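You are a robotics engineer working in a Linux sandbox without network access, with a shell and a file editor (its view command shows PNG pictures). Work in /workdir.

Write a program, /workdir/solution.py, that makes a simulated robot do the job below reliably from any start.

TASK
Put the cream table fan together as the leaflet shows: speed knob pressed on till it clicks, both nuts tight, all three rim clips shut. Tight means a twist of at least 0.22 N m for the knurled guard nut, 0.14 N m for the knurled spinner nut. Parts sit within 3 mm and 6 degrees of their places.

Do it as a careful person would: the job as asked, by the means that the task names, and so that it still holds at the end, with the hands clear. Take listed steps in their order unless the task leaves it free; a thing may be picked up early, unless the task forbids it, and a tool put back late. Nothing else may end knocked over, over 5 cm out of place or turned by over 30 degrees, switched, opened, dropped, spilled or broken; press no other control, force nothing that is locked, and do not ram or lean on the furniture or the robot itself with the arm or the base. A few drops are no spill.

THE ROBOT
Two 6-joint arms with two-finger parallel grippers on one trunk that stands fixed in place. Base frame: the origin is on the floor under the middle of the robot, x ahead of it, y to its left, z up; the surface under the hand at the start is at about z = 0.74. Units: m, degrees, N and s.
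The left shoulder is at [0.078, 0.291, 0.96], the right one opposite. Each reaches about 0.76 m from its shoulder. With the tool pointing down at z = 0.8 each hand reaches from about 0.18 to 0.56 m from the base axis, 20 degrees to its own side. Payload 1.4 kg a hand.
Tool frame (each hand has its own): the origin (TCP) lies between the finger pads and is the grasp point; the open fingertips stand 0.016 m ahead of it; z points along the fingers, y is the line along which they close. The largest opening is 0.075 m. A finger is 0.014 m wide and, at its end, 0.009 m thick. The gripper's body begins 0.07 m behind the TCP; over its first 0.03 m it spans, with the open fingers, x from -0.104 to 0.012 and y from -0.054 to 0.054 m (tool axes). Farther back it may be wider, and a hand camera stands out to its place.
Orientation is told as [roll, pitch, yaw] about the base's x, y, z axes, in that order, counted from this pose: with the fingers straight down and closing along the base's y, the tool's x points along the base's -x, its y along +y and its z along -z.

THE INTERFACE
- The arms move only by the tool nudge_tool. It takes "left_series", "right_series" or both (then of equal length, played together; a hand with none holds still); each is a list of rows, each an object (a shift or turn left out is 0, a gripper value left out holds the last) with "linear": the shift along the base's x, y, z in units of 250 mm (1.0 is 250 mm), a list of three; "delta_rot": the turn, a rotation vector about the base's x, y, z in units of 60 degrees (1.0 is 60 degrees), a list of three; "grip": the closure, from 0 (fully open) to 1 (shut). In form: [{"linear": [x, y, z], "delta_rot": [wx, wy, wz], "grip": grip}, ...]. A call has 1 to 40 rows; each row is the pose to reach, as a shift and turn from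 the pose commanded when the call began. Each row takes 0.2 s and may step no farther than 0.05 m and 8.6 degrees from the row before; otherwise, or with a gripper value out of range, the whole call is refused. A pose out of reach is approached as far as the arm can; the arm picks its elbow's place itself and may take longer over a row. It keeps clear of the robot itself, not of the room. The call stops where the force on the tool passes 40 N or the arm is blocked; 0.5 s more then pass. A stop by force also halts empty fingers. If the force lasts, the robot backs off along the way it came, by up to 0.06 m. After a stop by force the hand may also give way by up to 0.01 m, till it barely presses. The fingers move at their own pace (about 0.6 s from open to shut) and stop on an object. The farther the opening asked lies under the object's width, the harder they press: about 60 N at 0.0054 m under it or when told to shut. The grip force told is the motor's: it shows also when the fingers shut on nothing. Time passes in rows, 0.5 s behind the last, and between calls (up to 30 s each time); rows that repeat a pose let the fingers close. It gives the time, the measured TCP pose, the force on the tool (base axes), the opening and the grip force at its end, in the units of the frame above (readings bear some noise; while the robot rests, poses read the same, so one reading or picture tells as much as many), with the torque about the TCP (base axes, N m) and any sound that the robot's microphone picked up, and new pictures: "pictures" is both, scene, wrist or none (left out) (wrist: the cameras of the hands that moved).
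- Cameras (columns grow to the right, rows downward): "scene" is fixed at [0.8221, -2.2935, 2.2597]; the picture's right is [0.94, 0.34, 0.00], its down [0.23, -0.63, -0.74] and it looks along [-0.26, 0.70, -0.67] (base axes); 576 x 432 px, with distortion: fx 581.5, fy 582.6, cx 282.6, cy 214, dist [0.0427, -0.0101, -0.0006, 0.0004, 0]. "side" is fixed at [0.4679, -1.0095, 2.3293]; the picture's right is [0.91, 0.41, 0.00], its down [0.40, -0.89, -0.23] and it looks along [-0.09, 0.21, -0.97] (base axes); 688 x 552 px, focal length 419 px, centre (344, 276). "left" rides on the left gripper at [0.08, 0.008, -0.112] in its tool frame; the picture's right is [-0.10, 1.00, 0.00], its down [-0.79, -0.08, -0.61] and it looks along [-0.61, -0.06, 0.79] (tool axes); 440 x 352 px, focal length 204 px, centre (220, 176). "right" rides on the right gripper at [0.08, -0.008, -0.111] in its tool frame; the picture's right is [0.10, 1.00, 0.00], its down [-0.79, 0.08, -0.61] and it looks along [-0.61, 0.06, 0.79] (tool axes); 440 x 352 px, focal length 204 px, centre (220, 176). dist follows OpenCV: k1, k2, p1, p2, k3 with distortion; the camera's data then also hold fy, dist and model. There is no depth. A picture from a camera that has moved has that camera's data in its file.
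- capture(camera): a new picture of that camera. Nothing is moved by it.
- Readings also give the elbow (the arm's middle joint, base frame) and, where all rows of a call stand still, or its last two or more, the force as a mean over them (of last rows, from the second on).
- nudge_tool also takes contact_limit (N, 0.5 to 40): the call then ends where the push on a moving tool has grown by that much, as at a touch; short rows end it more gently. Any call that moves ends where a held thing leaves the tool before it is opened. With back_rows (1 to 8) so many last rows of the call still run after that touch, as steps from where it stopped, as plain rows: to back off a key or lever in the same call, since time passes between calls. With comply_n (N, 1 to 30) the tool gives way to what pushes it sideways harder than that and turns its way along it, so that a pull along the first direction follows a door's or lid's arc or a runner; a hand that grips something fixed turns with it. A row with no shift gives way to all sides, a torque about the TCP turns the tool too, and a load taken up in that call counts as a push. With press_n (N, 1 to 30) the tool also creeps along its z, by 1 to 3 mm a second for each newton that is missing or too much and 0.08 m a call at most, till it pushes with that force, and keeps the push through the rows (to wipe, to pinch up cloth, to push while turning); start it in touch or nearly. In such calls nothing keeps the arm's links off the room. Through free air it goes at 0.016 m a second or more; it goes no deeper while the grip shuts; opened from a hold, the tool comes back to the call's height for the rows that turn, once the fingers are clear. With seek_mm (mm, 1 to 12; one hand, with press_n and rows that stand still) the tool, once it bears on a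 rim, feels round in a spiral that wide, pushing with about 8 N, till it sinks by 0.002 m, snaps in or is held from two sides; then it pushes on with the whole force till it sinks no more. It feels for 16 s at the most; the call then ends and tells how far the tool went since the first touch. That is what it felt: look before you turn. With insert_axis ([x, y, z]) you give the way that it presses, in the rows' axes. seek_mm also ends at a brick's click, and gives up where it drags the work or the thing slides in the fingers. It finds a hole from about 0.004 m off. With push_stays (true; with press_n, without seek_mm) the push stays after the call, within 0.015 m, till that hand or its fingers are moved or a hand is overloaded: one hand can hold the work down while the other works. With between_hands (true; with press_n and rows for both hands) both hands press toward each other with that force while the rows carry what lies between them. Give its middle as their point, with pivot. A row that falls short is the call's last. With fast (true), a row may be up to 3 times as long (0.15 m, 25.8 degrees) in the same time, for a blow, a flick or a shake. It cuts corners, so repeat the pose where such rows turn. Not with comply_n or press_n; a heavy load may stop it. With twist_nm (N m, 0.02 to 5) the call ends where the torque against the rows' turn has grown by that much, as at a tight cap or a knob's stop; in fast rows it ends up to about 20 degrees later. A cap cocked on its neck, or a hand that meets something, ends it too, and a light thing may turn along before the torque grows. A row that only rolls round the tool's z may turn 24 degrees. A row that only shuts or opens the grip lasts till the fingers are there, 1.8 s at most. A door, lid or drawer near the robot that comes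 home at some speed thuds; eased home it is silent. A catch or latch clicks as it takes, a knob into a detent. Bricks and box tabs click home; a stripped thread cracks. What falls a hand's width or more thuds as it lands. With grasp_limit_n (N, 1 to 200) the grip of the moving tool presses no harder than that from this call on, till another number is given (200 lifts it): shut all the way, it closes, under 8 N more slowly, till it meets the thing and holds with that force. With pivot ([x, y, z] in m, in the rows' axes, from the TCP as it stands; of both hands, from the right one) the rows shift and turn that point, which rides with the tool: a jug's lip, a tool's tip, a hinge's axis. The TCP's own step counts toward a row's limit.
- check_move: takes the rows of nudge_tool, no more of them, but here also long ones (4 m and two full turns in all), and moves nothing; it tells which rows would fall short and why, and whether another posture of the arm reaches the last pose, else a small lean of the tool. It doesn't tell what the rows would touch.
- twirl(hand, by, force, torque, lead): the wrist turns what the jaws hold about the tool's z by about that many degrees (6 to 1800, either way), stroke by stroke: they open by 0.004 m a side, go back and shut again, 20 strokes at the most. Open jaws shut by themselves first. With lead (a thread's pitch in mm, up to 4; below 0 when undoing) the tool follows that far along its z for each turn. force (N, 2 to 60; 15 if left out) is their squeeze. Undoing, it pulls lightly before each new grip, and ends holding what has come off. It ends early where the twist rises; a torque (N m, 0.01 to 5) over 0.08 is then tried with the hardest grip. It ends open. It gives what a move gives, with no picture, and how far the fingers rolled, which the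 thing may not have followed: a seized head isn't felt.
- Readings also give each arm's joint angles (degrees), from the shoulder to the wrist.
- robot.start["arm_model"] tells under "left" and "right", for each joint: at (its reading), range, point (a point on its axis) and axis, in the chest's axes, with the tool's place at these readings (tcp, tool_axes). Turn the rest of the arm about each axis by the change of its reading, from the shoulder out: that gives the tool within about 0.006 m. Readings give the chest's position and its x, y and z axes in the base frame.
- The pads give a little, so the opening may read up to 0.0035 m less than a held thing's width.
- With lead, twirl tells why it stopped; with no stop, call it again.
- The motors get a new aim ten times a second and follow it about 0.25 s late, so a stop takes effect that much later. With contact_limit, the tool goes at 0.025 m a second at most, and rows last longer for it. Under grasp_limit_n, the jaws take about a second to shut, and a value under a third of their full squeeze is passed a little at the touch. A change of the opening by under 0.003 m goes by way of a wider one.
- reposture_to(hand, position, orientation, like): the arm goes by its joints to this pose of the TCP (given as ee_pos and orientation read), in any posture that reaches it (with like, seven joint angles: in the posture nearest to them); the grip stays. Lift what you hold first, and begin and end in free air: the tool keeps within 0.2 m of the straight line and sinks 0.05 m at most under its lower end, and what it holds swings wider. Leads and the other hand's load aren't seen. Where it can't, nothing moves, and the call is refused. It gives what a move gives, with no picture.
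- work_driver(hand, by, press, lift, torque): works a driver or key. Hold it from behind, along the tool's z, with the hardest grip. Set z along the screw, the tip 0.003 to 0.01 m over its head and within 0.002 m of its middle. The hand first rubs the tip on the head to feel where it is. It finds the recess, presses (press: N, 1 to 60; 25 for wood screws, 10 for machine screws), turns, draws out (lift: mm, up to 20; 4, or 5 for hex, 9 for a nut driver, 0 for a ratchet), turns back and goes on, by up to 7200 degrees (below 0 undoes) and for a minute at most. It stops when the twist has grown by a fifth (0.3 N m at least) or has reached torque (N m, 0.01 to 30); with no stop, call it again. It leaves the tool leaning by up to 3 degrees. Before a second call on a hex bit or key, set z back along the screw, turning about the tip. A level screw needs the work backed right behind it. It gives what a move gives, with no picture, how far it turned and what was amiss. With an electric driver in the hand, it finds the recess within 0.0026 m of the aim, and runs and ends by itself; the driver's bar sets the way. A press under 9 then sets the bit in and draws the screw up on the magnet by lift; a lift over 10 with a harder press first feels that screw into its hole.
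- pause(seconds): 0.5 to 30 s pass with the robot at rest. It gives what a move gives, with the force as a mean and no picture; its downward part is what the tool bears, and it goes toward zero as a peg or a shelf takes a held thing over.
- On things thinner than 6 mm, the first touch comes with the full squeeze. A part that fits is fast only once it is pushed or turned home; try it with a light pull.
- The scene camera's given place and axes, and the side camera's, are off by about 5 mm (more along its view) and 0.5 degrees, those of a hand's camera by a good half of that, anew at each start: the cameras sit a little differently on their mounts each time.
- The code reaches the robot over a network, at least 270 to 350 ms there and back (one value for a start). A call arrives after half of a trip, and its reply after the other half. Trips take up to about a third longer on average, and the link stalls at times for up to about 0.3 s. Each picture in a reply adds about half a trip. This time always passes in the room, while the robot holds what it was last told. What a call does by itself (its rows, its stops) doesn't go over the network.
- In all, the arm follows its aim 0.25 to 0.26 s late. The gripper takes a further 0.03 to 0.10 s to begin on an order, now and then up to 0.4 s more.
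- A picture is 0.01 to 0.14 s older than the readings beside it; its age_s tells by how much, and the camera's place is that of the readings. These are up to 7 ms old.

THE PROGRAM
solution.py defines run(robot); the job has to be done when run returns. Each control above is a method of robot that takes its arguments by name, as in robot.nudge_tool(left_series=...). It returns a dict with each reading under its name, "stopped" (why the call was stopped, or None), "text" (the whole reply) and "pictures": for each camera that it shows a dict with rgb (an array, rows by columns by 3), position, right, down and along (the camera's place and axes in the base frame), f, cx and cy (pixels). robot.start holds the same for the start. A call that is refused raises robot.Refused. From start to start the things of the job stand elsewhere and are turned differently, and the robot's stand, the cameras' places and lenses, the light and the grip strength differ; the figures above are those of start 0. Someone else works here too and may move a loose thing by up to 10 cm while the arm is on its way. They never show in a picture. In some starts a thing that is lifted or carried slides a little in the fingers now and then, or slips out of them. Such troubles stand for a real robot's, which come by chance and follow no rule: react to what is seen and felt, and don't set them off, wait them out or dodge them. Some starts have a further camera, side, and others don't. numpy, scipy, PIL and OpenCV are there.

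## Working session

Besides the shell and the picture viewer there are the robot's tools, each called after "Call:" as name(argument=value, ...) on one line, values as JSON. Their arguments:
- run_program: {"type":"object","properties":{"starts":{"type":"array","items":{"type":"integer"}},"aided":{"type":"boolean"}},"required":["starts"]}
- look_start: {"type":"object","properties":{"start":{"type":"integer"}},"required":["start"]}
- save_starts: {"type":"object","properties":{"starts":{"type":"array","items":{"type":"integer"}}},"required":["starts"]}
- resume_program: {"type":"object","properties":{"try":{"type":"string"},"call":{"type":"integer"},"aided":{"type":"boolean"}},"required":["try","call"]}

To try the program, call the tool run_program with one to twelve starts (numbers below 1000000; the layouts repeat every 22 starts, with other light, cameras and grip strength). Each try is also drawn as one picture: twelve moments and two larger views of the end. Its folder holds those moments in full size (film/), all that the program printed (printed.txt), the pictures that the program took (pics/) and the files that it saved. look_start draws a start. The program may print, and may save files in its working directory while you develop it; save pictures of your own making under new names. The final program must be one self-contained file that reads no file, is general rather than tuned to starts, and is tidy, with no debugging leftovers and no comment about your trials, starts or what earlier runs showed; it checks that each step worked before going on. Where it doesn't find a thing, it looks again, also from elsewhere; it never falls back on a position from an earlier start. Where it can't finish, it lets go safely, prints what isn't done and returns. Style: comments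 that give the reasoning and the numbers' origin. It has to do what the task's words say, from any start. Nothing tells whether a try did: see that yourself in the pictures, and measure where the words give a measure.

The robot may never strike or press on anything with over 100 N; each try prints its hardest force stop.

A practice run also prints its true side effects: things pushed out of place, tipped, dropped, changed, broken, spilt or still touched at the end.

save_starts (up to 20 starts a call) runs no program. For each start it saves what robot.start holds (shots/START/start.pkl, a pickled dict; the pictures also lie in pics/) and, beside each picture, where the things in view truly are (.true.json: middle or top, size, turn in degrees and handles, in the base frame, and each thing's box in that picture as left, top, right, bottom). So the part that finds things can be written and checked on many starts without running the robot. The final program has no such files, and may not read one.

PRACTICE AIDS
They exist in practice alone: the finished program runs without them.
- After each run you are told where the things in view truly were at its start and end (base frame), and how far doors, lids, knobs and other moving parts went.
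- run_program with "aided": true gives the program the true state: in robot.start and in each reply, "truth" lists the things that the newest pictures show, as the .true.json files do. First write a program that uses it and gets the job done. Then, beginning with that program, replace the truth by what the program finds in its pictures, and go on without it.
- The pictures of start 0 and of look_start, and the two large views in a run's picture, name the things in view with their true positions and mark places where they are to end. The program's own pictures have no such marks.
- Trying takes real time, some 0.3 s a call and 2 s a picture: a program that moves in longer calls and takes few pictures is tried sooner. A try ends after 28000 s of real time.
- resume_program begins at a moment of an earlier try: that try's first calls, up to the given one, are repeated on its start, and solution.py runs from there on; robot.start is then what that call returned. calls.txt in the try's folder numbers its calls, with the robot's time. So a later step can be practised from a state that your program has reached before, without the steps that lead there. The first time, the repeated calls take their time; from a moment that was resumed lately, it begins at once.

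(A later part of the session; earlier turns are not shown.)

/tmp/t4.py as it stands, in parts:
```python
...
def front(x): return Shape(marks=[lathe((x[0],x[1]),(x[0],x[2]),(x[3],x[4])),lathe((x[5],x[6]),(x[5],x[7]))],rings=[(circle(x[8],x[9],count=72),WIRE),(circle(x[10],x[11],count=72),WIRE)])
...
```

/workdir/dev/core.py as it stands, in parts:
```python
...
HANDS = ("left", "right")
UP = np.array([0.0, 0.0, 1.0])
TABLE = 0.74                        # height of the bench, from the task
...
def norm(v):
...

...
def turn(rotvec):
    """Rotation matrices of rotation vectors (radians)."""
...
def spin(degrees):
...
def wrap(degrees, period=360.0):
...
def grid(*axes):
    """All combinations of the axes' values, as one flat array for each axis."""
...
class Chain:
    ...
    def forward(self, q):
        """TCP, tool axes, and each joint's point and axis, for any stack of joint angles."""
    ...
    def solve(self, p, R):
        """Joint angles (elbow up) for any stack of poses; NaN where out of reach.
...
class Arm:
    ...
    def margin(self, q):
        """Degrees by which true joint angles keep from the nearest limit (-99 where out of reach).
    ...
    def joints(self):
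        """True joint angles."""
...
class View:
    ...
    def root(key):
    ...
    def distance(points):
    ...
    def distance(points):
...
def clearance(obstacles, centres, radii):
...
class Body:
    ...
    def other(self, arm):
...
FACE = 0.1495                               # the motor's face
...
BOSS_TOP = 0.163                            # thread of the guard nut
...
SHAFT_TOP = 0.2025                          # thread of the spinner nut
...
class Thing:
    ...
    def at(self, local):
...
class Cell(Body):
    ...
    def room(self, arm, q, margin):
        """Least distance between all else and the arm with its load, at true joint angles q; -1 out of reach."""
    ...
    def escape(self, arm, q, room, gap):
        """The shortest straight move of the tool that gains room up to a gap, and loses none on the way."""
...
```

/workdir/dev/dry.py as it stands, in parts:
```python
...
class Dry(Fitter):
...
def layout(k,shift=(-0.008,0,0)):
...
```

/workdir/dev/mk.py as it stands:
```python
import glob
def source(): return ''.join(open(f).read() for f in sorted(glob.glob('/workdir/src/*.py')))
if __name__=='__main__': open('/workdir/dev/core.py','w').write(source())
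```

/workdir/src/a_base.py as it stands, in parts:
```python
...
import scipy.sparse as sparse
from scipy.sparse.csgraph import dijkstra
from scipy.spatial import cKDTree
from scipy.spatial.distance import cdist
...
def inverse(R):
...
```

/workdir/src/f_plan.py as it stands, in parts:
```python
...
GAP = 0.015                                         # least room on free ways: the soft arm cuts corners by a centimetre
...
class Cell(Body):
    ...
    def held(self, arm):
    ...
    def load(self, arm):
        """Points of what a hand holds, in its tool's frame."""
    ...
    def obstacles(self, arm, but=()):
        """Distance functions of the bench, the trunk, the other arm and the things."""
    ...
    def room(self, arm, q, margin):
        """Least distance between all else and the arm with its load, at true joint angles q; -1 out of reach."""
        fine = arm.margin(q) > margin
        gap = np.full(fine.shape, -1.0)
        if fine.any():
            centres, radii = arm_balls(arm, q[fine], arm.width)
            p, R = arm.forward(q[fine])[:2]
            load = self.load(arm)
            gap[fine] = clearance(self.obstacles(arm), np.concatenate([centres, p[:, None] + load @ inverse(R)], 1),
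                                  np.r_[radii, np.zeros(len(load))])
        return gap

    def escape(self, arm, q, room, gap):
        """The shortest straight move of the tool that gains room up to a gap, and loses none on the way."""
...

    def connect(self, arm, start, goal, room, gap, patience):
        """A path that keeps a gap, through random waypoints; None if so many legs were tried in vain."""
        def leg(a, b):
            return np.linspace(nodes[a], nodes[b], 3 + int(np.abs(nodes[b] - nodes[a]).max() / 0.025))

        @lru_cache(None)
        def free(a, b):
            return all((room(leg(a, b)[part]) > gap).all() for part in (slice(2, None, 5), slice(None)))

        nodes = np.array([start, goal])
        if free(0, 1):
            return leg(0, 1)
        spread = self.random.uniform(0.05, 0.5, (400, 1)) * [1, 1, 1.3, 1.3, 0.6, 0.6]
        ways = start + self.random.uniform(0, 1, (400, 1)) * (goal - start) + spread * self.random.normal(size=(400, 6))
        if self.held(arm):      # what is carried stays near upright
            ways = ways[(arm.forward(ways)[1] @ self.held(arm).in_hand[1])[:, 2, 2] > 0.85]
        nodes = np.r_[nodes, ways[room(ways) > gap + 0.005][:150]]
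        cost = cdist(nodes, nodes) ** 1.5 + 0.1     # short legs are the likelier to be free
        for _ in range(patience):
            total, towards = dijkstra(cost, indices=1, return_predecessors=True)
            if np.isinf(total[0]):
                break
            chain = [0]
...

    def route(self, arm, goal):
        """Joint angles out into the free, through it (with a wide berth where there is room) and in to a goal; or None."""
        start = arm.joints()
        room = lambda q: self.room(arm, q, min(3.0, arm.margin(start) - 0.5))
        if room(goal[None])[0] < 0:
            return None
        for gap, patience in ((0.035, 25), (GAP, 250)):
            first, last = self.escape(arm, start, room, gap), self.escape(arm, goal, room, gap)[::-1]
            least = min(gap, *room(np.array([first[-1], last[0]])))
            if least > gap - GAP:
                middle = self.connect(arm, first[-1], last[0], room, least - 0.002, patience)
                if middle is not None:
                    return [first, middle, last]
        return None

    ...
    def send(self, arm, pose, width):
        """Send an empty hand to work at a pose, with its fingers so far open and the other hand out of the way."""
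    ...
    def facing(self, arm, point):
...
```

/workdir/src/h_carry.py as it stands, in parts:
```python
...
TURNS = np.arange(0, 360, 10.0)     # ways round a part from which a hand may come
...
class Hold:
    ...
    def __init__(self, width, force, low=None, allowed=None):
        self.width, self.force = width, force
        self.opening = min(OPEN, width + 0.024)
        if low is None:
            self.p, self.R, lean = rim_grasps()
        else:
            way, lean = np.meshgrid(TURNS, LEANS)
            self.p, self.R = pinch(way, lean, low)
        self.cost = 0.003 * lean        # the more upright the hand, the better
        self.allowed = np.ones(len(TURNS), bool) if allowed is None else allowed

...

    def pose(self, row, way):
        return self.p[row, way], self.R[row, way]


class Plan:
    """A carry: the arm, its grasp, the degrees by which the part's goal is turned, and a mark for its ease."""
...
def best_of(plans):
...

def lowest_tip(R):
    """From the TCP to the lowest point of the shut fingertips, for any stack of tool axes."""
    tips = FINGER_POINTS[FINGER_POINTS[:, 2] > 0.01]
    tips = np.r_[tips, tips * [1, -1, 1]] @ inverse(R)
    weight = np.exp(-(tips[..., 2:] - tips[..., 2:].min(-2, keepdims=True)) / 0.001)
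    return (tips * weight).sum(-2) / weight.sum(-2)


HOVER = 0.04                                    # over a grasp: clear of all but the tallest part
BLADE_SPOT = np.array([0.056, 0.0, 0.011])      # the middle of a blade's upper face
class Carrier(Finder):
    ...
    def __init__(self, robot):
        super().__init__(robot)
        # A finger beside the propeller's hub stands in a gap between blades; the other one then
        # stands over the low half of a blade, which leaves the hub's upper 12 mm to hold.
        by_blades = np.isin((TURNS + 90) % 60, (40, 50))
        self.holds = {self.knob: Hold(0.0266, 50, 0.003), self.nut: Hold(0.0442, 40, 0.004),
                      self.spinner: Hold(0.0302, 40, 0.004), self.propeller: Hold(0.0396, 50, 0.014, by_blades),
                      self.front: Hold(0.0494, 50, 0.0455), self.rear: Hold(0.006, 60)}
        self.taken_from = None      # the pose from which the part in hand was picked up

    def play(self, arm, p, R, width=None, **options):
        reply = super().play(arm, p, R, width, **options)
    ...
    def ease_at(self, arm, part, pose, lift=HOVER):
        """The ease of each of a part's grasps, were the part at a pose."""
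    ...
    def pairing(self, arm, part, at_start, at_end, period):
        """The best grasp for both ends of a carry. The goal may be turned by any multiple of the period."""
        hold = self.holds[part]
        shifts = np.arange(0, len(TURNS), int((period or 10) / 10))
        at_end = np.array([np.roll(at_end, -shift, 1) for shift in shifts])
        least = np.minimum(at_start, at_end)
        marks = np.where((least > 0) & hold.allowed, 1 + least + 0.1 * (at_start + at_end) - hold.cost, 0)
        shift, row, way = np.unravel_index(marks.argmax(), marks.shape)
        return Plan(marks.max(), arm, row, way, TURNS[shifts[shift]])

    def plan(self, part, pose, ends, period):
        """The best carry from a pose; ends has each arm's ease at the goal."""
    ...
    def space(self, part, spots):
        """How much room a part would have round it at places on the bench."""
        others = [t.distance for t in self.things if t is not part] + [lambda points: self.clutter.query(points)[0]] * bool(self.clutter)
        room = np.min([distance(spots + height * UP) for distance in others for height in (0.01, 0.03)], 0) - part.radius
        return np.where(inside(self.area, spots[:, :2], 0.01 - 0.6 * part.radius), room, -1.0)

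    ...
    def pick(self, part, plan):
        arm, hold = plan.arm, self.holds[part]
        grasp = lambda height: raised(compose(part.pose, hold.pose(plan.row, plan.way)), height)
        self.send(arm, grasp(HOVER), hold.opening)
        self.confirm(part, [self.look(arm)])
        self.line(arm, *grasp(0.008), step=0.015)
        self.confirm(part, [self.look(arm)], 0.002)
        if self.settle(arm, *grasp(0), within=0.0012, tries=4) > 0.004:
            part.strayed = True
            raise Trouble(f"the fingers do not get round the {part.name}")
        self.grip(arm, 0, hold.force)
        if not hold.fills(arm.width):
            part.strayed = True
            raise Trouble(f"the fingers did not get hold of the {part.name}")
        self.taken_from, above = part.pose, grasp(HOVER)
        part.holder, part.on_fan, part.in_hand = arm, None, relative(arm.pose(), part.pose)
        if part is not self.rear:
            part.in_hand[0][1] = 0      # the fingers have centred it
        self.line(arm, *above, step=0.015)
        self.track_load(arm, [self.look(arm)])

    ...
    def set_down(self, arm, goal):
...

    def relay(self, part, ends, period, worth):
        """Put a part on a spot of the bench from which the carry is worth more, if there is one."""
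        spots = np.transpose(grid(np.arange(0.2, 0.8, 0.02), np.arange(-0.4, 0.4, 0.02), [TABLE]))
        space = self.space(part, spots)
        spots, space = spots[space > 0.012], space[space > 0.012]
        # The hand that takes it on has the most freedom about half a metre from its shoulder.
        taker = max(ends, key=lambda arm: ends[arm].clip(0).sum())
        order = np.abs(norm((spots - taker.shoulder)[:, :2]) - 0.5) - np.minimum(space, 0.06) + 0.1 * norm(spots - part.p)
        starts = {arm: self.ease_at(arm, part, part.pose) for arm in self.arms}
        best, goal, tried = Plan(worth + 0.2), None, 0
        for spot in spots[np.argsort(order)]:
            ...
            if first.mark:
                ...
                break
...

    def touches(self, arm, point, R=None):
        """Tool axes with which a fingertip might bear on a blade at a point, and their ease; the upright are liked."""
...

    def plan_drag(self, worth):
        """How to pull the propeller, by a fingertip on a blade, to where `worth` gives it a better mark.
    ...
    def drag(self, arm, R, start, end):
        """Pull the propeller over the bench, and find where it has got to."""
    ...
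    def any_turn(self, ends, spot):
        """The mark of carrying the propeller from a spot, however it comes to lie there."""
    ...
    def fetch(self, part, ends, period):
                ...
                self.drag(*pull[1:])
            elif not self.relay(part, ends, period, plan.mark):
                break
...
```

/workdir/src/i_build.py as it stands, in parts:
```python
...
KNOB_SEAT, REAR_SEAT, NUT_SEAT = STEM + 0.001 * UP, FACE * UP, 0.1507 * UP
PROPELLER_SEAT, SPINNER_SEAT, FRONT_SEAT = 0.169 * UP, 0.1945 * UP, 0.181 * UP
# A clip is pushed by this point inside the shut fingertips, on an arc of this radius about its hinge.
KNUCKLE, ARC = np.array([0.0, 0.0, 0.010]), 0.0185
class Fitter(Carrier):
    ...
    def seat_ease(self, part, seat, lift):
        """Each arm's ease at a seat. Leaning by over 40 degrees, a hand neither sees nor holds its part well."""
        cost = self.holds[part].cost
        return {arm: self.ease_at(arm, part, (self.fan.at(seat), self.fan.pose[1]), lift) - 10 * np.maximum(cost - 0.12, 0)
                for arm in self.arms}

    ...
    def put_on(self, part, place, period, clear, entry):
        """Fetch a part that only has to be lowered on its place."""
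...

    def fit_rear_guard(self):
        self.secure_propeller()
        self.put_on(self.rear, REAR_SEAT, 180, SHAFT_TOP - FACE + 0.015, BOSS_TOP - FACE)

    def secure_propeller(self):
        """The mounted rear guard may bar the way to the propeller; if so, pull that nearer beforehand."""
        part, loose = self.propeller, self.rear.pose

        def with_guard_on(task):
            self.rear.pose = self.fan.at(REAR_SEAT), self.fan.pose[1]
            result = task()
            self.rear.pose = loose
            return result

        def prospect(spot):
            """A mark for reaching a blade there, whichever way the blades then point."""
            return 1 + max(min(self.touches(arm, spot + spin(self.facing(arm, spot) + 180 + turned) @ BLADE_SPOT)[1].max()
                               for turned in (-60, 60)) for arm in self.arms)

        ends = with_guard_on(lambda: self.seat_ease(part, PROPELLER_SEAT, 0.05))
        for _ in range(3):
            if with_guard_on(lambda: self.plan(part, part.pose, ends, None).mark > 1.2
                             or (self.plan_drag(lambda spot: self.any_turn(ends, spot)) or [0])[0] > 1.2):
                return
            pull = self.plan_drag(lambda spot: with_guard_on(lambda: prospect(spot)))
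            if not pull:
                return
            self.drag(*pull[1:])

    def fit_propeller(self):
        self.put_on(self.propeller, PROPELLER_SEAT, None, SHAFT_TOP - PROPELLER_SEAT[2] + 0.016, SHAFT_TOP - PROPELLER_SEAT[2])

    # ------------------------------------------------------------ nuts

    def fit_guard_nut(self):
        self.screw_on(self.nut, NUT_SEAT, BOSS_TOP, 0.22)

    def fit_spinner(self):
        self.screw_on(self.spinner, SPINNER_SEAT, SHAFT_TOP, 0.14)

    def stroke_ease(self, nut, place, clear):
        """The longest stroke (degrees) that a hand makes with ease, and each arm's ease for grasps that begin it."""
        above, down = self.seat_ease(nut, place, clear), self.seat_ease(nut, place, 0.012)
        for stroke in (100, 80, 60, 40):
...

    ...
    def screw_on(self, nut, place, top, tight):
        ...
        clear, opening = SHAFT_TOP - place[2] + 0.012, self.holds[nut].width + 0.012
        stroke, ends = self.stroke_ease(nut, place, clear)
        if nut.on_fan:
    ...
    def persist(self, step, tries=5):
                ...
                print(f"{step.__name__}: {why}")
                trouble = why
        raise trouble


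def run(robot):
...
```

```bash
cd /workdir && export OMP_NUM_THREADS=1 OPENBLAS_NUM_THREADS=1; cat > /tmp/d7.py <<'E'
import sys; sys.path.insert(0,'/workdir/dev')
from dry import *
b=layout(7)
r0=Dry.route
def route(s,arm,goal):
    r=r0(s,arm,goal)
    if r is None:
        st=arm.joints(); room=lambda q:s.room(arm,q,3)
        print('fail',np.degrees(st),np.degrees(goal),room(np.array([st,goal])),np.degrees(arm.told.limits).T)
        for gap in (.035,.015):
            f,l=s.escape(arm,st,room,gap),s.escape(arm,goal,room,gap); print(len(f),len(l),room(np.array([f[-1],l[-1]])))
        print(room(np.linspace(f[-1],l[-1],20)), s.front.p,s.fan.p)
    return r
Dry.route=route
try:
  for step in (b.fit_knob,b.fit_rear_guard,b.fit_guard_nut,b.fit_propeller,b.fit_spinner,b.fit_front_guard): step()
except Trouble as e: print(e)
E
python3 /tmp/d7.py
```

```text
fail [ 37.044   0.726 143.65    2.505  66.167 -31.768] [ 36.521  39.322  46.161  58.651  70.975 -24.264] [0.019 0.034] [[-148.  -88.    2.  -88.    2. -118.]
 [ 173.  118.  175.   88.  178.  118.]]
4 2 [0.038 0.042]
1 1 [0.019 0.034]
[ 0.019  0.026  0.037  0.02   0.003 -0.009 -0.011 -0.025 -0.024 -0.014 -0.004 -0.005 -0.004 -0.004  0.001  0.003  0.011  0.019  0.027  0.034] [0.283 0.068 0.78 ] [ 0.469 -0.054  0.74 ]
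the left hand finds no free way to [ 0.466 -0.047  1.028]
```

```bash
cd /workdir && export OMP_NUM_THREADS=1 OPENBLAS_NUM_THREADS=1; cat > dev/ed.py <<'E'
def sub(p,a,b):
    p='/workdir/src/'+p; s=open(p).read(); assert s.count(a)==1,(p,s.count(a),a); open(p,'w').write(s.replace(a,b))
def between(p,a,b,new):
    p='/workdir/src/'+p; s=open(p).read(); assert s.count(a)==1,(p,s.count(a),a); i=s.index(a); j=s.index(b,i+1) if b else len(s); open(p,'w').write(s[:i]+new+s[j:])
E
python3 - <<'E'
import sys; sys.path.insert(0,'dev')
from ed import *
between('f_plan.py','        spread = self.random','        if self.held(arm):','''        # Waypoints lie round the straight way, and mostly above it.
        p, R = arm.forward(start + self.random.uniform(0, 1, (500, 1)) * (goal - start))[:2]
        shift, swing = self.random.uniform(0.2, 1, (500, 1)) * self.random.normal(size=(2, 500, 3))
        ways = arm.solve(p + 0.09 * shift + self.random.uniform(0, 0.2, (500, 1)) * UP, turn(0.4 * swing) @ R)
        ways = ways[arm.margin(ways) > 5]
''')
between('h_carry.py','    def relay(self','    def touches(','''    def relay(self, part, worth, reach):
        """Put a part on a spot of the bench to which `worth` gives a better mark; returns whether there was one.

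        reach: the arm that will most likely take it on from there."""
        spots = np.transpose(grid(np.arange(0.2, 0.8, 0.02), np.arange(-0.4, 0.4, 0.02), [TABLE]))
        space = self.space(part, spots)
        spots, space = spots[space > 0.012], space[space > 0.012]
        # A hand has the most freedom about half a metre from its shoulder.
        order = np.abs(norm((spots - reach.shoulder)[:, :2]) - 0.5) - np.minimum(space, 0.06) + 0.1 * norm(spots - part.p)
        starts = {arm: self.ease_at(arm, part, part.pose) for arm in self.arms}
        best, goal, tried = Plan(worth(part.pose) + 0.2), None, 0
        for spot in spots[np.argsort(order)]:
            first = best_of(self.pairing(arm, part, at_start, self.ease_at(arm, part, (spot, part.pose[1])), None)
                            for arm, at_start in starts.items() if at_start.max() > 0)
            if first.mark:
                pose, tried = (spot, part.pose[1] @ spin(first.turned)), tried + 1
                second = worth(pose)
                first.mark = min(first.mark + 0.3, second) + 0.01 * second
                if first.mark > best.mark:
                    best, goal = first, pose
            if best.mark > Plan.GOOD + 0.3 or tried > (25 if goal else 80):
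                break
        if goal:
            self.pick(part, best)
            self.set_down(best.arm, goal)
        return bool(goal)

''')
sub('h_carry.py','''            elif not self.relay(part, ends, period, plan.mark):''','''            elif not self.relay(part, lambda pose: self.plan(part, pose, ends, period).mark, ablest(ends)):''')
sub('h_carry.py','''def lowest_tip(R):''','''def ablest(ends):
    """The arm that has the most ease at a goal."""
    return max(ends, key=lambda arm: ends[arm].clip(0).sum())


def lowest_tip(R):''')
sub('h_carry.py','''        marks = np.where((least > 0) & hold.allowed, 1 + least + 0.1 * (at_start + at_end) - hold.cost, 0)''','''        marks = 1 + least + 0.1 * (at_start + at_end) - hold.cost - hold.shunned[arm.name]
        marks = np.where((least > 0) & hold.allowed, np.maximum(marks, 0.01), 0)''')
sub('h_carry.py','''        self.allowed = np.ones''','''        self.shunned = {hand: np.zeros(lean.shape) for hand in HANDS}   # what the grasps lose by failures
        self.allowed = np.ones''')
sub('h_carry.py','''    def pose(self, row, way):''','''    def shun(self, plan):
        """Make a grasp that has failed, and those like it, less likely to be chosen again."""
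        rows, ways = np.indices(self.cost.shape)
        apart = np.hypot((rows - plan.row) / 2, wrap(ways - plan.way, len(TURNS)) / 3)
        self.shunned[plan.arm.name] += 0.25 * np.exp(-apart ** 2 / 2)

    def pose(self, row, way):''')
sub('h_carry.py','''        self.taken_from = None      # the pose from which the part in hand was picked up
''','''        self.taken_from = None      # the pose from which the part in hand was picked up
        self.last_pick = None       # the hold and the plan of the last pick
''')
sub('h_carry.py','''        self.send(arm, grasp(HOVER), hold.opening)''','''        self.last_pick = hold, plan
        self.send(arm, grasp(HOVER), hold.opening)''')
sub('i_build.py','''                trouble = why
''','''                trouble = why
                if self.last_pick:
                    self.last_pick[0].shun(self.last_pick[1])
''')
sub('i_build.py','- 10 * np.maximum(cost - 0.12, 0)','- 24 * np.maximum(cost - 0.12, 0)')
between('i_build.py','    def fit_rear_guard(self):','    def fit_propeller','''    def fit_rear_guard(self):
        self.look_ahead()
        self.put_on(self.rear, REAR_SEAT, 180, SHAFT_TOP - FACE + 0.015, BOSS_TOP - FACE)

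    def later(self, question, *mounted):
        """Answer a question about the time when the rear guard and some more parts will be on the fan."""
        poses = [(part, part.pose) for part in (self.rear,) + mounted]
        for part, _ in poses:
            part.pose = self.fan.at(REAR_SEAT), self.fan.pose[1]
        answer = question()
        for part, pose in poses:
            part.pose = pose
        return answer

    def look_ahead(self):
        """The mounted rear guard overhangs the bench: first move the parts to which it would bar the way."""
        for nut, place in ((self.nut, NUT_SEAT), (self.spinner, SPINNER_SEAT)):
            if self.later(lambda: max(self.ease_at(arm, nut, nut.pose).max() for arm in self.arms)) < 0.4:
                ends = self.later(lambda: self.stroke_ease(nut, place)[1])
                self.relay(nut, lambda pose: self.later(lambda: self.plan(nut, pose, ends, None).mark), ablest(ends))

        def at_hand():
            ends = self.seat_ease(self.propeller, PROPELLER_SEAT, PROPELLER_CLEAR)
            return (self.plan(self.propeller, self.propeller.pose, ends, None).mark > 1.2
                    or (self.plan_drag(lambda spot: self.any_turn(ends, spot)) or [0])[0] > 1.2)

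        def prospect(spot):
            """A mark for reaching a blade there, whichever way the blades then point."""
            return 1 + max(min(self.touches(arm, spot + spin(self.facing(arm, spot) + 180 + turned) @ BLADE_SPOT)[1].max()
                               for turned in (-60, 60)) for arm in self.arms)

        for _ in range(3):
            pull = not self.later(at_hand, self.nut) and self.plan_drag(lambda spot: self.later(lambda: prospect(spot)))
            if not pull:
                return
            self.drag(*pull[1:])

''')
sub('i_build.py','''None, SHAFT_TOP - PROPELLER_SEAT[2] + 0.016, SHAFT''','''None, PROPELLER_CLEAR, SHAFT''')
sub('i_build.py','''# A clip is pushed''','''PROPELLER_CLEAR = SHAFT_TOP - PROPELLER_SEAT[2] + 0.016
# A clip is pushed''')
sub('i_build.py','''    def stroke_ease(self, nut, place, clear):''','''    def stroke_ease(self, nut, place):''')
sub('i_build.py','''self.seat_ease(nut, place, clear), self''','''self.seat_ease(nut, place, SHAFT_TOP - place[2] + 0.012), self''')
sub('i_build.py','''self.stroke_ease(nut, place, clear)''','''self.stroke_ease(nut, place)''')
sub('h_carry.py','''        others = [t.distance for t in self.things if t is not part] + [lambda points: self.clutter.query(points)[0]] * bool(self.clutter)
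''','''        # A small part needs room for the fingers that will fetch it.
        others = [lambda points, t=t: t.distance(points) - 0.015 * (t.radius < 0.03) for t in self.things if t is not part]
        others += [lambda points: self.clutter.query(points)[0]] * bool(self.clutter)
''')
E
python3 dev/mk.py; (timeout 570 python3 dev/dry.py 3 7 13 0 2 4 5 6 8 9 10 > /tmp/d1.txt 2>&1 &) ; timeout 570 python3 dev/dry.py 16 18 11 12 14 15 17 19 20 21 1 > /tmp/d2.txt 2>&1; sleep 25; cat /tmp/d1.txt /tmp/d2.txt
```

```text
3  spe:l1.8/0> spe:r1.8/35 DRAG:l29 DRAG:r30 DRAG:l30 rea:r2.2/0 s100 gua:l1.6/35> gua:r1.6/35 !!! the right hand finds no free way to [0.576 0.036 0.801] | 127 calls 39 pics 37s
7  spe:r1.8/35 rea:r2.2/0 s100 gua:r1.7/30 DRAG:r110-w-w pro:r2.1/40 s100 spi:r1.9/35 fro:l2.1/40 cl4.0 cl4.1 cr4.0 | 230 calls 69 pics 27s
13  spe:l1.8/20> spe:r1.8/35 DRAG:r29 DRAG:r29 rea:r2.2/0 s100 gua:r1.6/40> !!! the right hand finds no free way to [ 0.579 -0.353  0.801] | 102 calls 34 pics 29s
0  spe:r1.8/35 rea:r2.2/0 s100 gua:l1.7/30 DRAG:l69 pro:l2.1/35 s100 spi:l1.9/40 fro:l2.1/35 cl3.9 cl4.1 cr4.1 | 238 calls 71 pics 31s
2  spe:l1.5/40 rea:r2.2/0 s100 gua:l1.6/35 DRAG:r90 pro:r2.1/40 s100 spi:l1.9/40 fro:r2.1/30 cl3.9 cl4.1 cr4.1 | 244 calls 71 pics 26s
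4  spe:r1.8/35 rea:r2.2/0 s100 gua:l1.6/40 DRAG:r110 pro:r2.1/35 s100 spi:r1.9/35 fro:r2.1/40 cr4.1 cl3.6 cl4.1 | 247 calls 71 pics 29s
5  spe:l1.8/40 rea:r2.2/0 s100 gua:l1.7/25 pro:l1.6/45 s100 spi:l1.9/35 fro:l2.1/35 !!! the left hand finds no free way to [ 0.411 -0.017  1.028] | 136 calls 44 pics 9s
6  spe:r1.8/35 rea:r2.2/0 s100 gua:l1.6/30 DRAG:r90 pro:r2.1/40 s100 spi:l1.9/40 fro:l2.1/35 cl3.8 cl4.1 cr4.1 | 245 calls 71 pics 28s
8  spe:r1.5/40 rea:r2.2/0 s100 gua:l1.7/50> gua:r1.7/25 DRAG:r89 pro:r2.1/35 s100 spi:r1.9/40 fro:r2.1/30 cl3.8 cl4.1 cr4.1 | 261 calls 74 pics 42s
9  spe:l1.8/35> spe:r1.8/35 rea:r2.2/0 s100 gua:r1.7/30 DRAG:r130-w-w pro:r2.1/40 s100 spi:l1.9/5> spi:r1.9/30 fro:r2.1/30 cl3.6 cr4.1 cr4.1 | 267 calls 75 pics 33s
10  spe:l1.3/45 rea:r2.2/0 s100 gua:l1.7/30> gua:r1.7/25 DRAG:l130-w-w pro:l2.1/40 s100 spi:r1.9/35 fro:r2.1/30 cr2.8 cl4.1 cr4.1 | 252 calls 72 pics 50s
16  spe:r1.8/35 s100 spi:l1.8/20> rea:r2.2/0 s100 gua:l1.6/35 DRAG:r90 pro:r2.1/35 s100 spi:l1.8/40 fro:r2.1/30 cl3.9 cl4.1 cr4.1 | 257 calls 74 pics 32s
18  spe:r1.8/40 rea:r2.2/0 s100 gua:r1.5/40 DRAG:r190 !!! the right hand finds no free way to [ 0.727 -0.179  0.79 ] | 74 calls 25 pics 7s
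11  spe:l1.8/40 rea:r2.2/0 s100 gua:l1.6/35 DRAG:r110 pro:r2.1/35 s100 spi:r1.9/35 fro:r2.1/30 cl3.9 cl4.1 cr4.1 | 240 calls 71 pics 29s
12  spe:l1.8/35 rea:r2.2/0 s100 gua:l1.6/40 DRAG:l129-w-w pro:l2.1/35 s100 spi:l1.9/45> spi:r1.9/40 fro:r2.1/35 cl3.5 cl4.1 cr4.1 | 251 calls 72 pics 33s
14  spe:l1.8/40 rea:r2.2/0 s100 gua:l1.6/35 pro:r1.4/45 s100 spi:r1.9/30 fro:r2.1/30 cl3.9 cl4.1 cr4.1 | 221 calls 66 pics 26s
15  spe:r1.8/35 rea:r2.2/0 s100 gua:l1.6/35 DRAG:r70 pro:r2.1/40 s100 spi:l1.9/40 fro:l2.1/35 cl3.9 cl4.1 cr4.1 | 242 calls 71 pics 26s
17  spe:r1.8/35 DRAG:l30 DRAG:l29 DRAG:l30 rea:r2.2/0 s100 gua:r1.7/45> gua:r1.7/30 !!! no hand can carry the propeller to the fan | 136 calls 43 pics 46s
19  spe:l1.8/40 rea:r2.2/0 s100 gua:r1.6/40 pro:l1.7/45 s100 spi:r1.9/30 fro:r2.1/35 cl3.6 cl4.1 cr4.1 | 225 calls 66 pics 25s
20  spe:l1.8/0> spe:r1.8/35 rea:r1.5/25 s100 gua:l1.7/35> gua:r1.6/30 DRAG:r169-w-w pro:r2.1/35 s100 spi:l1.8/40> spi:r1.8/30 fro:r2.1/30 cl3.8 cl4.1 cr4.0 | 279 calls 78 pics 39s
21  spe:l1.3/45 rea:r2.2/0 s100 gua:r1.6/40 DRAG:r130-w-w pro:r2.1/30 s100 spi:l1.6/45 fro:r2.1/30 cr2.8 cl4.1 cr4.1 | 229 calls 69 pics 40s
1  spe:r1.8/35 rea:r2.2/0 s100 gua:l1.7/50> gua:r1.7/20 DRAG:l89 pro:l1.9/30 s100 spi:l1.9/40 fro:r2.1/30 cl3.9 cl4.1 cr4.1 | 262 calls 74 pics 44s
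```

```bash
cd /workdir && export OMP_NUM_THREADS=1 OPENBLAS_NUM_THREADS=1; cat > /tmp/d7.py <<'E'
import sys; sys.path.insert(0,'/workdir/dev')
from dry import *
r0=Dry.route
def route(s,arm,goal):
    r=r0(s,arm,goal)
    if r is None:
        st=arm.joints(); room=lambda q:s.room(arm,q,3)
        print('fail',np.degrees(st).round(),np.degrees(goal).round(),room(np.array([st,goal])),arm.margin(goal),arm.pose()[0],s.other(arm).pose()[0],arm.width)
        for gap in (.035,.015):
            f,l=s.escape(arm,st,room,gap),s.escape(arm,goal,room,gap); print(len(f),len(l),room(np.array([f[-1],l[-1]])))
        print(room(np.linspace(f[-1],l[-1],20)),[t.p[:2] for t in s.things])
    return r
Dry.route=route
for k in map(int,sys.argv[1:]):
  b=layout(k)
  try:
    for step in (b.fit_knob,b.fit_rear_guard,b.fit_guard_nut,b.fit_propeller,b.fit_spinner,b.fit_front_guard): step()
  except Trouble as e: print(k,b.out,e)
E
python3 /tmp/d7.py 3 5 > /tmp/d1.txt & python3 /tmp/d7.py 13 18; wait; cat /tmp/d1.txt
```

```text
fail [ 34.  66.  50.  28. 108.  23.] [  2.  66.  46.  65. 130.  86.] [0.011 0.025] 22.605451792993904 [0.592 0.012 0.801] [0.26 0.38 1.03] 0.0442
5 3 [0.036 0.04 ]
3 1 [0.017 0.025]
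[ 0.017  0.005 -0.003 -0.011 -0.022 -0.032 -0.032 -0.028 -0.028 -0.031 -0.035 -0.031 -0.04  -0.048 -0.041 -0.028 -0.023 -0.01   0.007  0.025] [array([ 0.522, -0.127]), array([0.402, 0.076]), array([ 0.716, -0.097]), array([ 0.522, -0.127]), array([0.599, 0.013]), array([ 0.467, -0.208]), array([0.571, 0.125])]
13  spe:l1.8/20> spe:r1.8/35 DRAG:r29 DRAG:r29 rea:r2.2/0 s100 gua:r1.6/40> the right hand finds no free way to [ 0.579 -0.353  0.801]
fail [ 23.  19.  98.  25. 105.  19.] [ 1. 77. 47.  5. 67. 72.] [0.006 0.01 ] 31.568790206531816 [ 0.499 -0.146  0.933] [0.26 0.38 1.03] 0.0
6 4 [0.035 0.015]
3 4 [0.017 0.015]
[ 0.017 -0.002 -0.003 -0.     0.008  0.001 -0.006 -0.003 -0.004 -0.007 -0.02  -0.01  -0.002 -0.009 -0.017 -0.016 -0.012 -0.004  0.005  0.015] [array([ 0.526, -0.146]), array([ 0.371, -0.024]), array([ 0.754, -0.122]), array([ 0.526, -0.146]), array([ 0.526, -0.146]), array([ 0.462, -0.22 ]), array([0.524, 0.036])]
18  spe:r1.8/40 rea:r2.2/0 s100 gua:r1.5/40 DRAG:r190 the right hand finds no free way to [ 0.727 -0.179  0.79 ]
fail [-21.  -9. 101.  80.  89.  -6.] [ 32.  69.  43.  34.  82. -11.] [0.134 0.023] 24.452217422931227 [ 0.26 -0.38  1.03] [0.26 0.38 1.03] 0.06820000000000001
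1 6 [0.134 0.036]
1 1 [0.134 0.023]
[ 0.134  0.142  0.13   0.12   0.12   0.121  0.11   0.082  0.054  0.029  0.013  0.01  -0.005 -0.002 -0.001 -0.004 -0.017 -0.019 -0.01   0.023] [array([ 0.548, -0.143]), array([ 0.421, -0.015]), array([ 0.696, -0.045]), array([ 0.548, -0.143]), array([0.58, 0.04]), array([ 0.479, -0.212]), array([0.44 , 0.167])]
3  spe:l1.8/0> spe:r1.8/35 DRAG:l29 DRAG:r30 DRAG:l30 rea:r2.2/0 s100 gua:l1.6/35> gua:r1.6/35 the right hand finds no free way to [0.576 0.036 0.801]
fail [ 38.  -4. 145.   9.  70. -32.] [ 39.  26.  66.  57.  74. -24.] [0.016 0.034] 30.876183793293322 [0.263 0.098 0.843] [ 0.26 -0.38  1.03] 0.0494
3 2 [0.027 0.042]
1 1 [0.016 0.034]
[ 0.016  0.007  0.009 -0.003 -0.004 -0.013 -0.025 -0.034 -0.028 -0.018 -0.008 -0.003 -0.003 -0.004 -0.002 -0.001  0.008  0.017  0.025  0.034] [array([ 0.413, -0.022]), array([0.265, 0.092]), array([ 0.413, -0.022]), array([ 0.413, -0.022]), array([ 0.413, -0.022]), array([ 0.354, -0.1  ]), array([ 0.413, -0.022])]
5  spe:l1.8/40 rea:r2.2/0 s100 gua:l1.7/25 pro:l1.6/45 s100 spi:l1.9/35 fro:l2.1/35 the left hand finds no free way to [ 0.411 -0.017  1.028]
```

```bash
cd /workdir && export OMP_NUM_THREADS=1 OPENBLAS_NUM_THREADS=1; python3 - <<'E'
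import sys; sys.path.insert(0,'dev')
from ed import *
between('f_plan.py','    def connect(self','    def route(self','''    def waypoints(self, arm, start, goal, count):
        """Random joint angles round the straight way: half of them anywhere, half with the tool above that way."""
        q = start + self.random.uniform(0, 1, (count, 1)) * (goal - start)
        noise = self.random.uniform(0.2, 1, (count, 1)) * self.random.normal(size=(count, 6))
        p, R = arm.forward(q)[:2]
        above = arm.solve(p + 0.09 * noise[:, :3] + self.random.uniform(0, 0.2, (count, 1)) * UP, turn(0.3 * noise[:, 3:]) @ R)
        return np.where(np.isfinite(above) & (np.arange(count) % 2 == 0)[:, None], above, q + 0.6 * noise)

    def connect(self, arm, start, goal, room, gap, rounds):
        """A path that keeps a gap, found by growing trees from both ends till they see each other; or None."""
        def leg(a, b):
            return np.linspace(a, b, 3 + int(np.abs(b - a).max() / 0.025))

        def free(a, b):
            return all((room(leg(a, b)[part]) > gap).all() for part in (slice(2, None, 5), slice(None)))

        def pruned(chain):
            """The chain without the waypoints that are not needed."""
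            kept = [0]
            while kept[-1] < len(chain) - 1:
                kept.append(next((k for k in range(len(chain) - 1, kept[-1] + 1, -1) if free(chain[kept[-1]], chain[k])), kept[-1] + 1))
            return [chain[k] for k in kept]

        def apart(chains, q):
            weights = [1, 1, 1, 0.5, 0.4, 0.3]      # the joints near the shoulder move the hand most
            return cdist(np.array([chain[-1] for chain in chains]) * weights, q * weights)

        if free(start, goal):
            return leg(start, goal)
        trees = [[start]], [[goal]]                 # each branch is the chain of joint angles from its root
        for k in range(rounds):
            tree, facing = trees[k % 2], trees[1 - k % 2]
            targets = self.waypoints(arm, start, goal, 20)
            roots = [tree[i] for i in apart(tree, targets).argmin(0)]
            ends = np.array([root[-1] for root in roots])
            steps = (targets - ends) / np.abs(targets - ends).max(1, keepdims=True)
            shoots = ends[:, None] + steps[:, None] * np.arange(0.025, 0.4, 0.025)[:, None]
            lengths = np.cumprod(room(shoots) > gap + 0.001, 1).sum(1)
            fresh = [root + [shoot[n - 2]] for root, shoot, n in zip(roots, shoots, lengths) if n > 1]
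            tree += fresh
            if not fresh:
                continue
            distances = apart(facing, np.array([chain[-1] for chain in fresh]))
            for j in np.argsort(distances.min(0))[:5]:
                partner = facing[distances[:, j].argmin()]
                if free(fresh[j][-1], partner[-1]):
                    chain = pruned(fresh[j] + partner[::-1])[::1 - 2 * (k % 2)]
                    return np.concatenate([leg(a, b) for a, b in zip(chain, chain[1:])])
        return None

''')
sub('f_plan.py','((0.035, 25), (GAP, 250))','((0.035, 10), (GAP, 120))')
sub('f_plan.py','for gap, patience in','for gap, rounds in')
sub('f_plan.py','least - 0.002, patience)','least - 0.002, rounds)')
sub('f_plan.py','''            load = self.load(arm)
            gap[fine] = clearance(self.obstacles(arm), np.concatenate([centres, p[:, None] + load @ inverse(R)], 1),
                                  np.r_[radii, np.zeros(len(load))])
''','''            load = self.load(arm)
            gap[fine] = clearance(self.obstacles(arm), np.concatenate([centres, p[:, None] + load @ inverse(R)], 1),
                                  np.r_[radii, np.zeros(len(load))])
            if len(load):       # what is carried tilts by 35 degrees at most
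                gap[fine] -= (R @ self.held(arm).in_hand[1])[:, 2, 2] < 0.82
''')
sub('a_base.py','from scipy.sparse.csgraph import dijkstra\n','')
E
python3 dev/mk.py; python3 /tmp/d7.py 3 5 7 > /tmp/d1.txt & python3 /tmp/d7.py 13 18; wait; cat /tmp/d1.txt
```

```text
3  spe:l1.8/0> spe:r1.8/35 DRAG:l29 rea:r2.2/0 s100 gua:l1.6/35> gua:r1.6/35 no hand can carry the propeller to the fan
```

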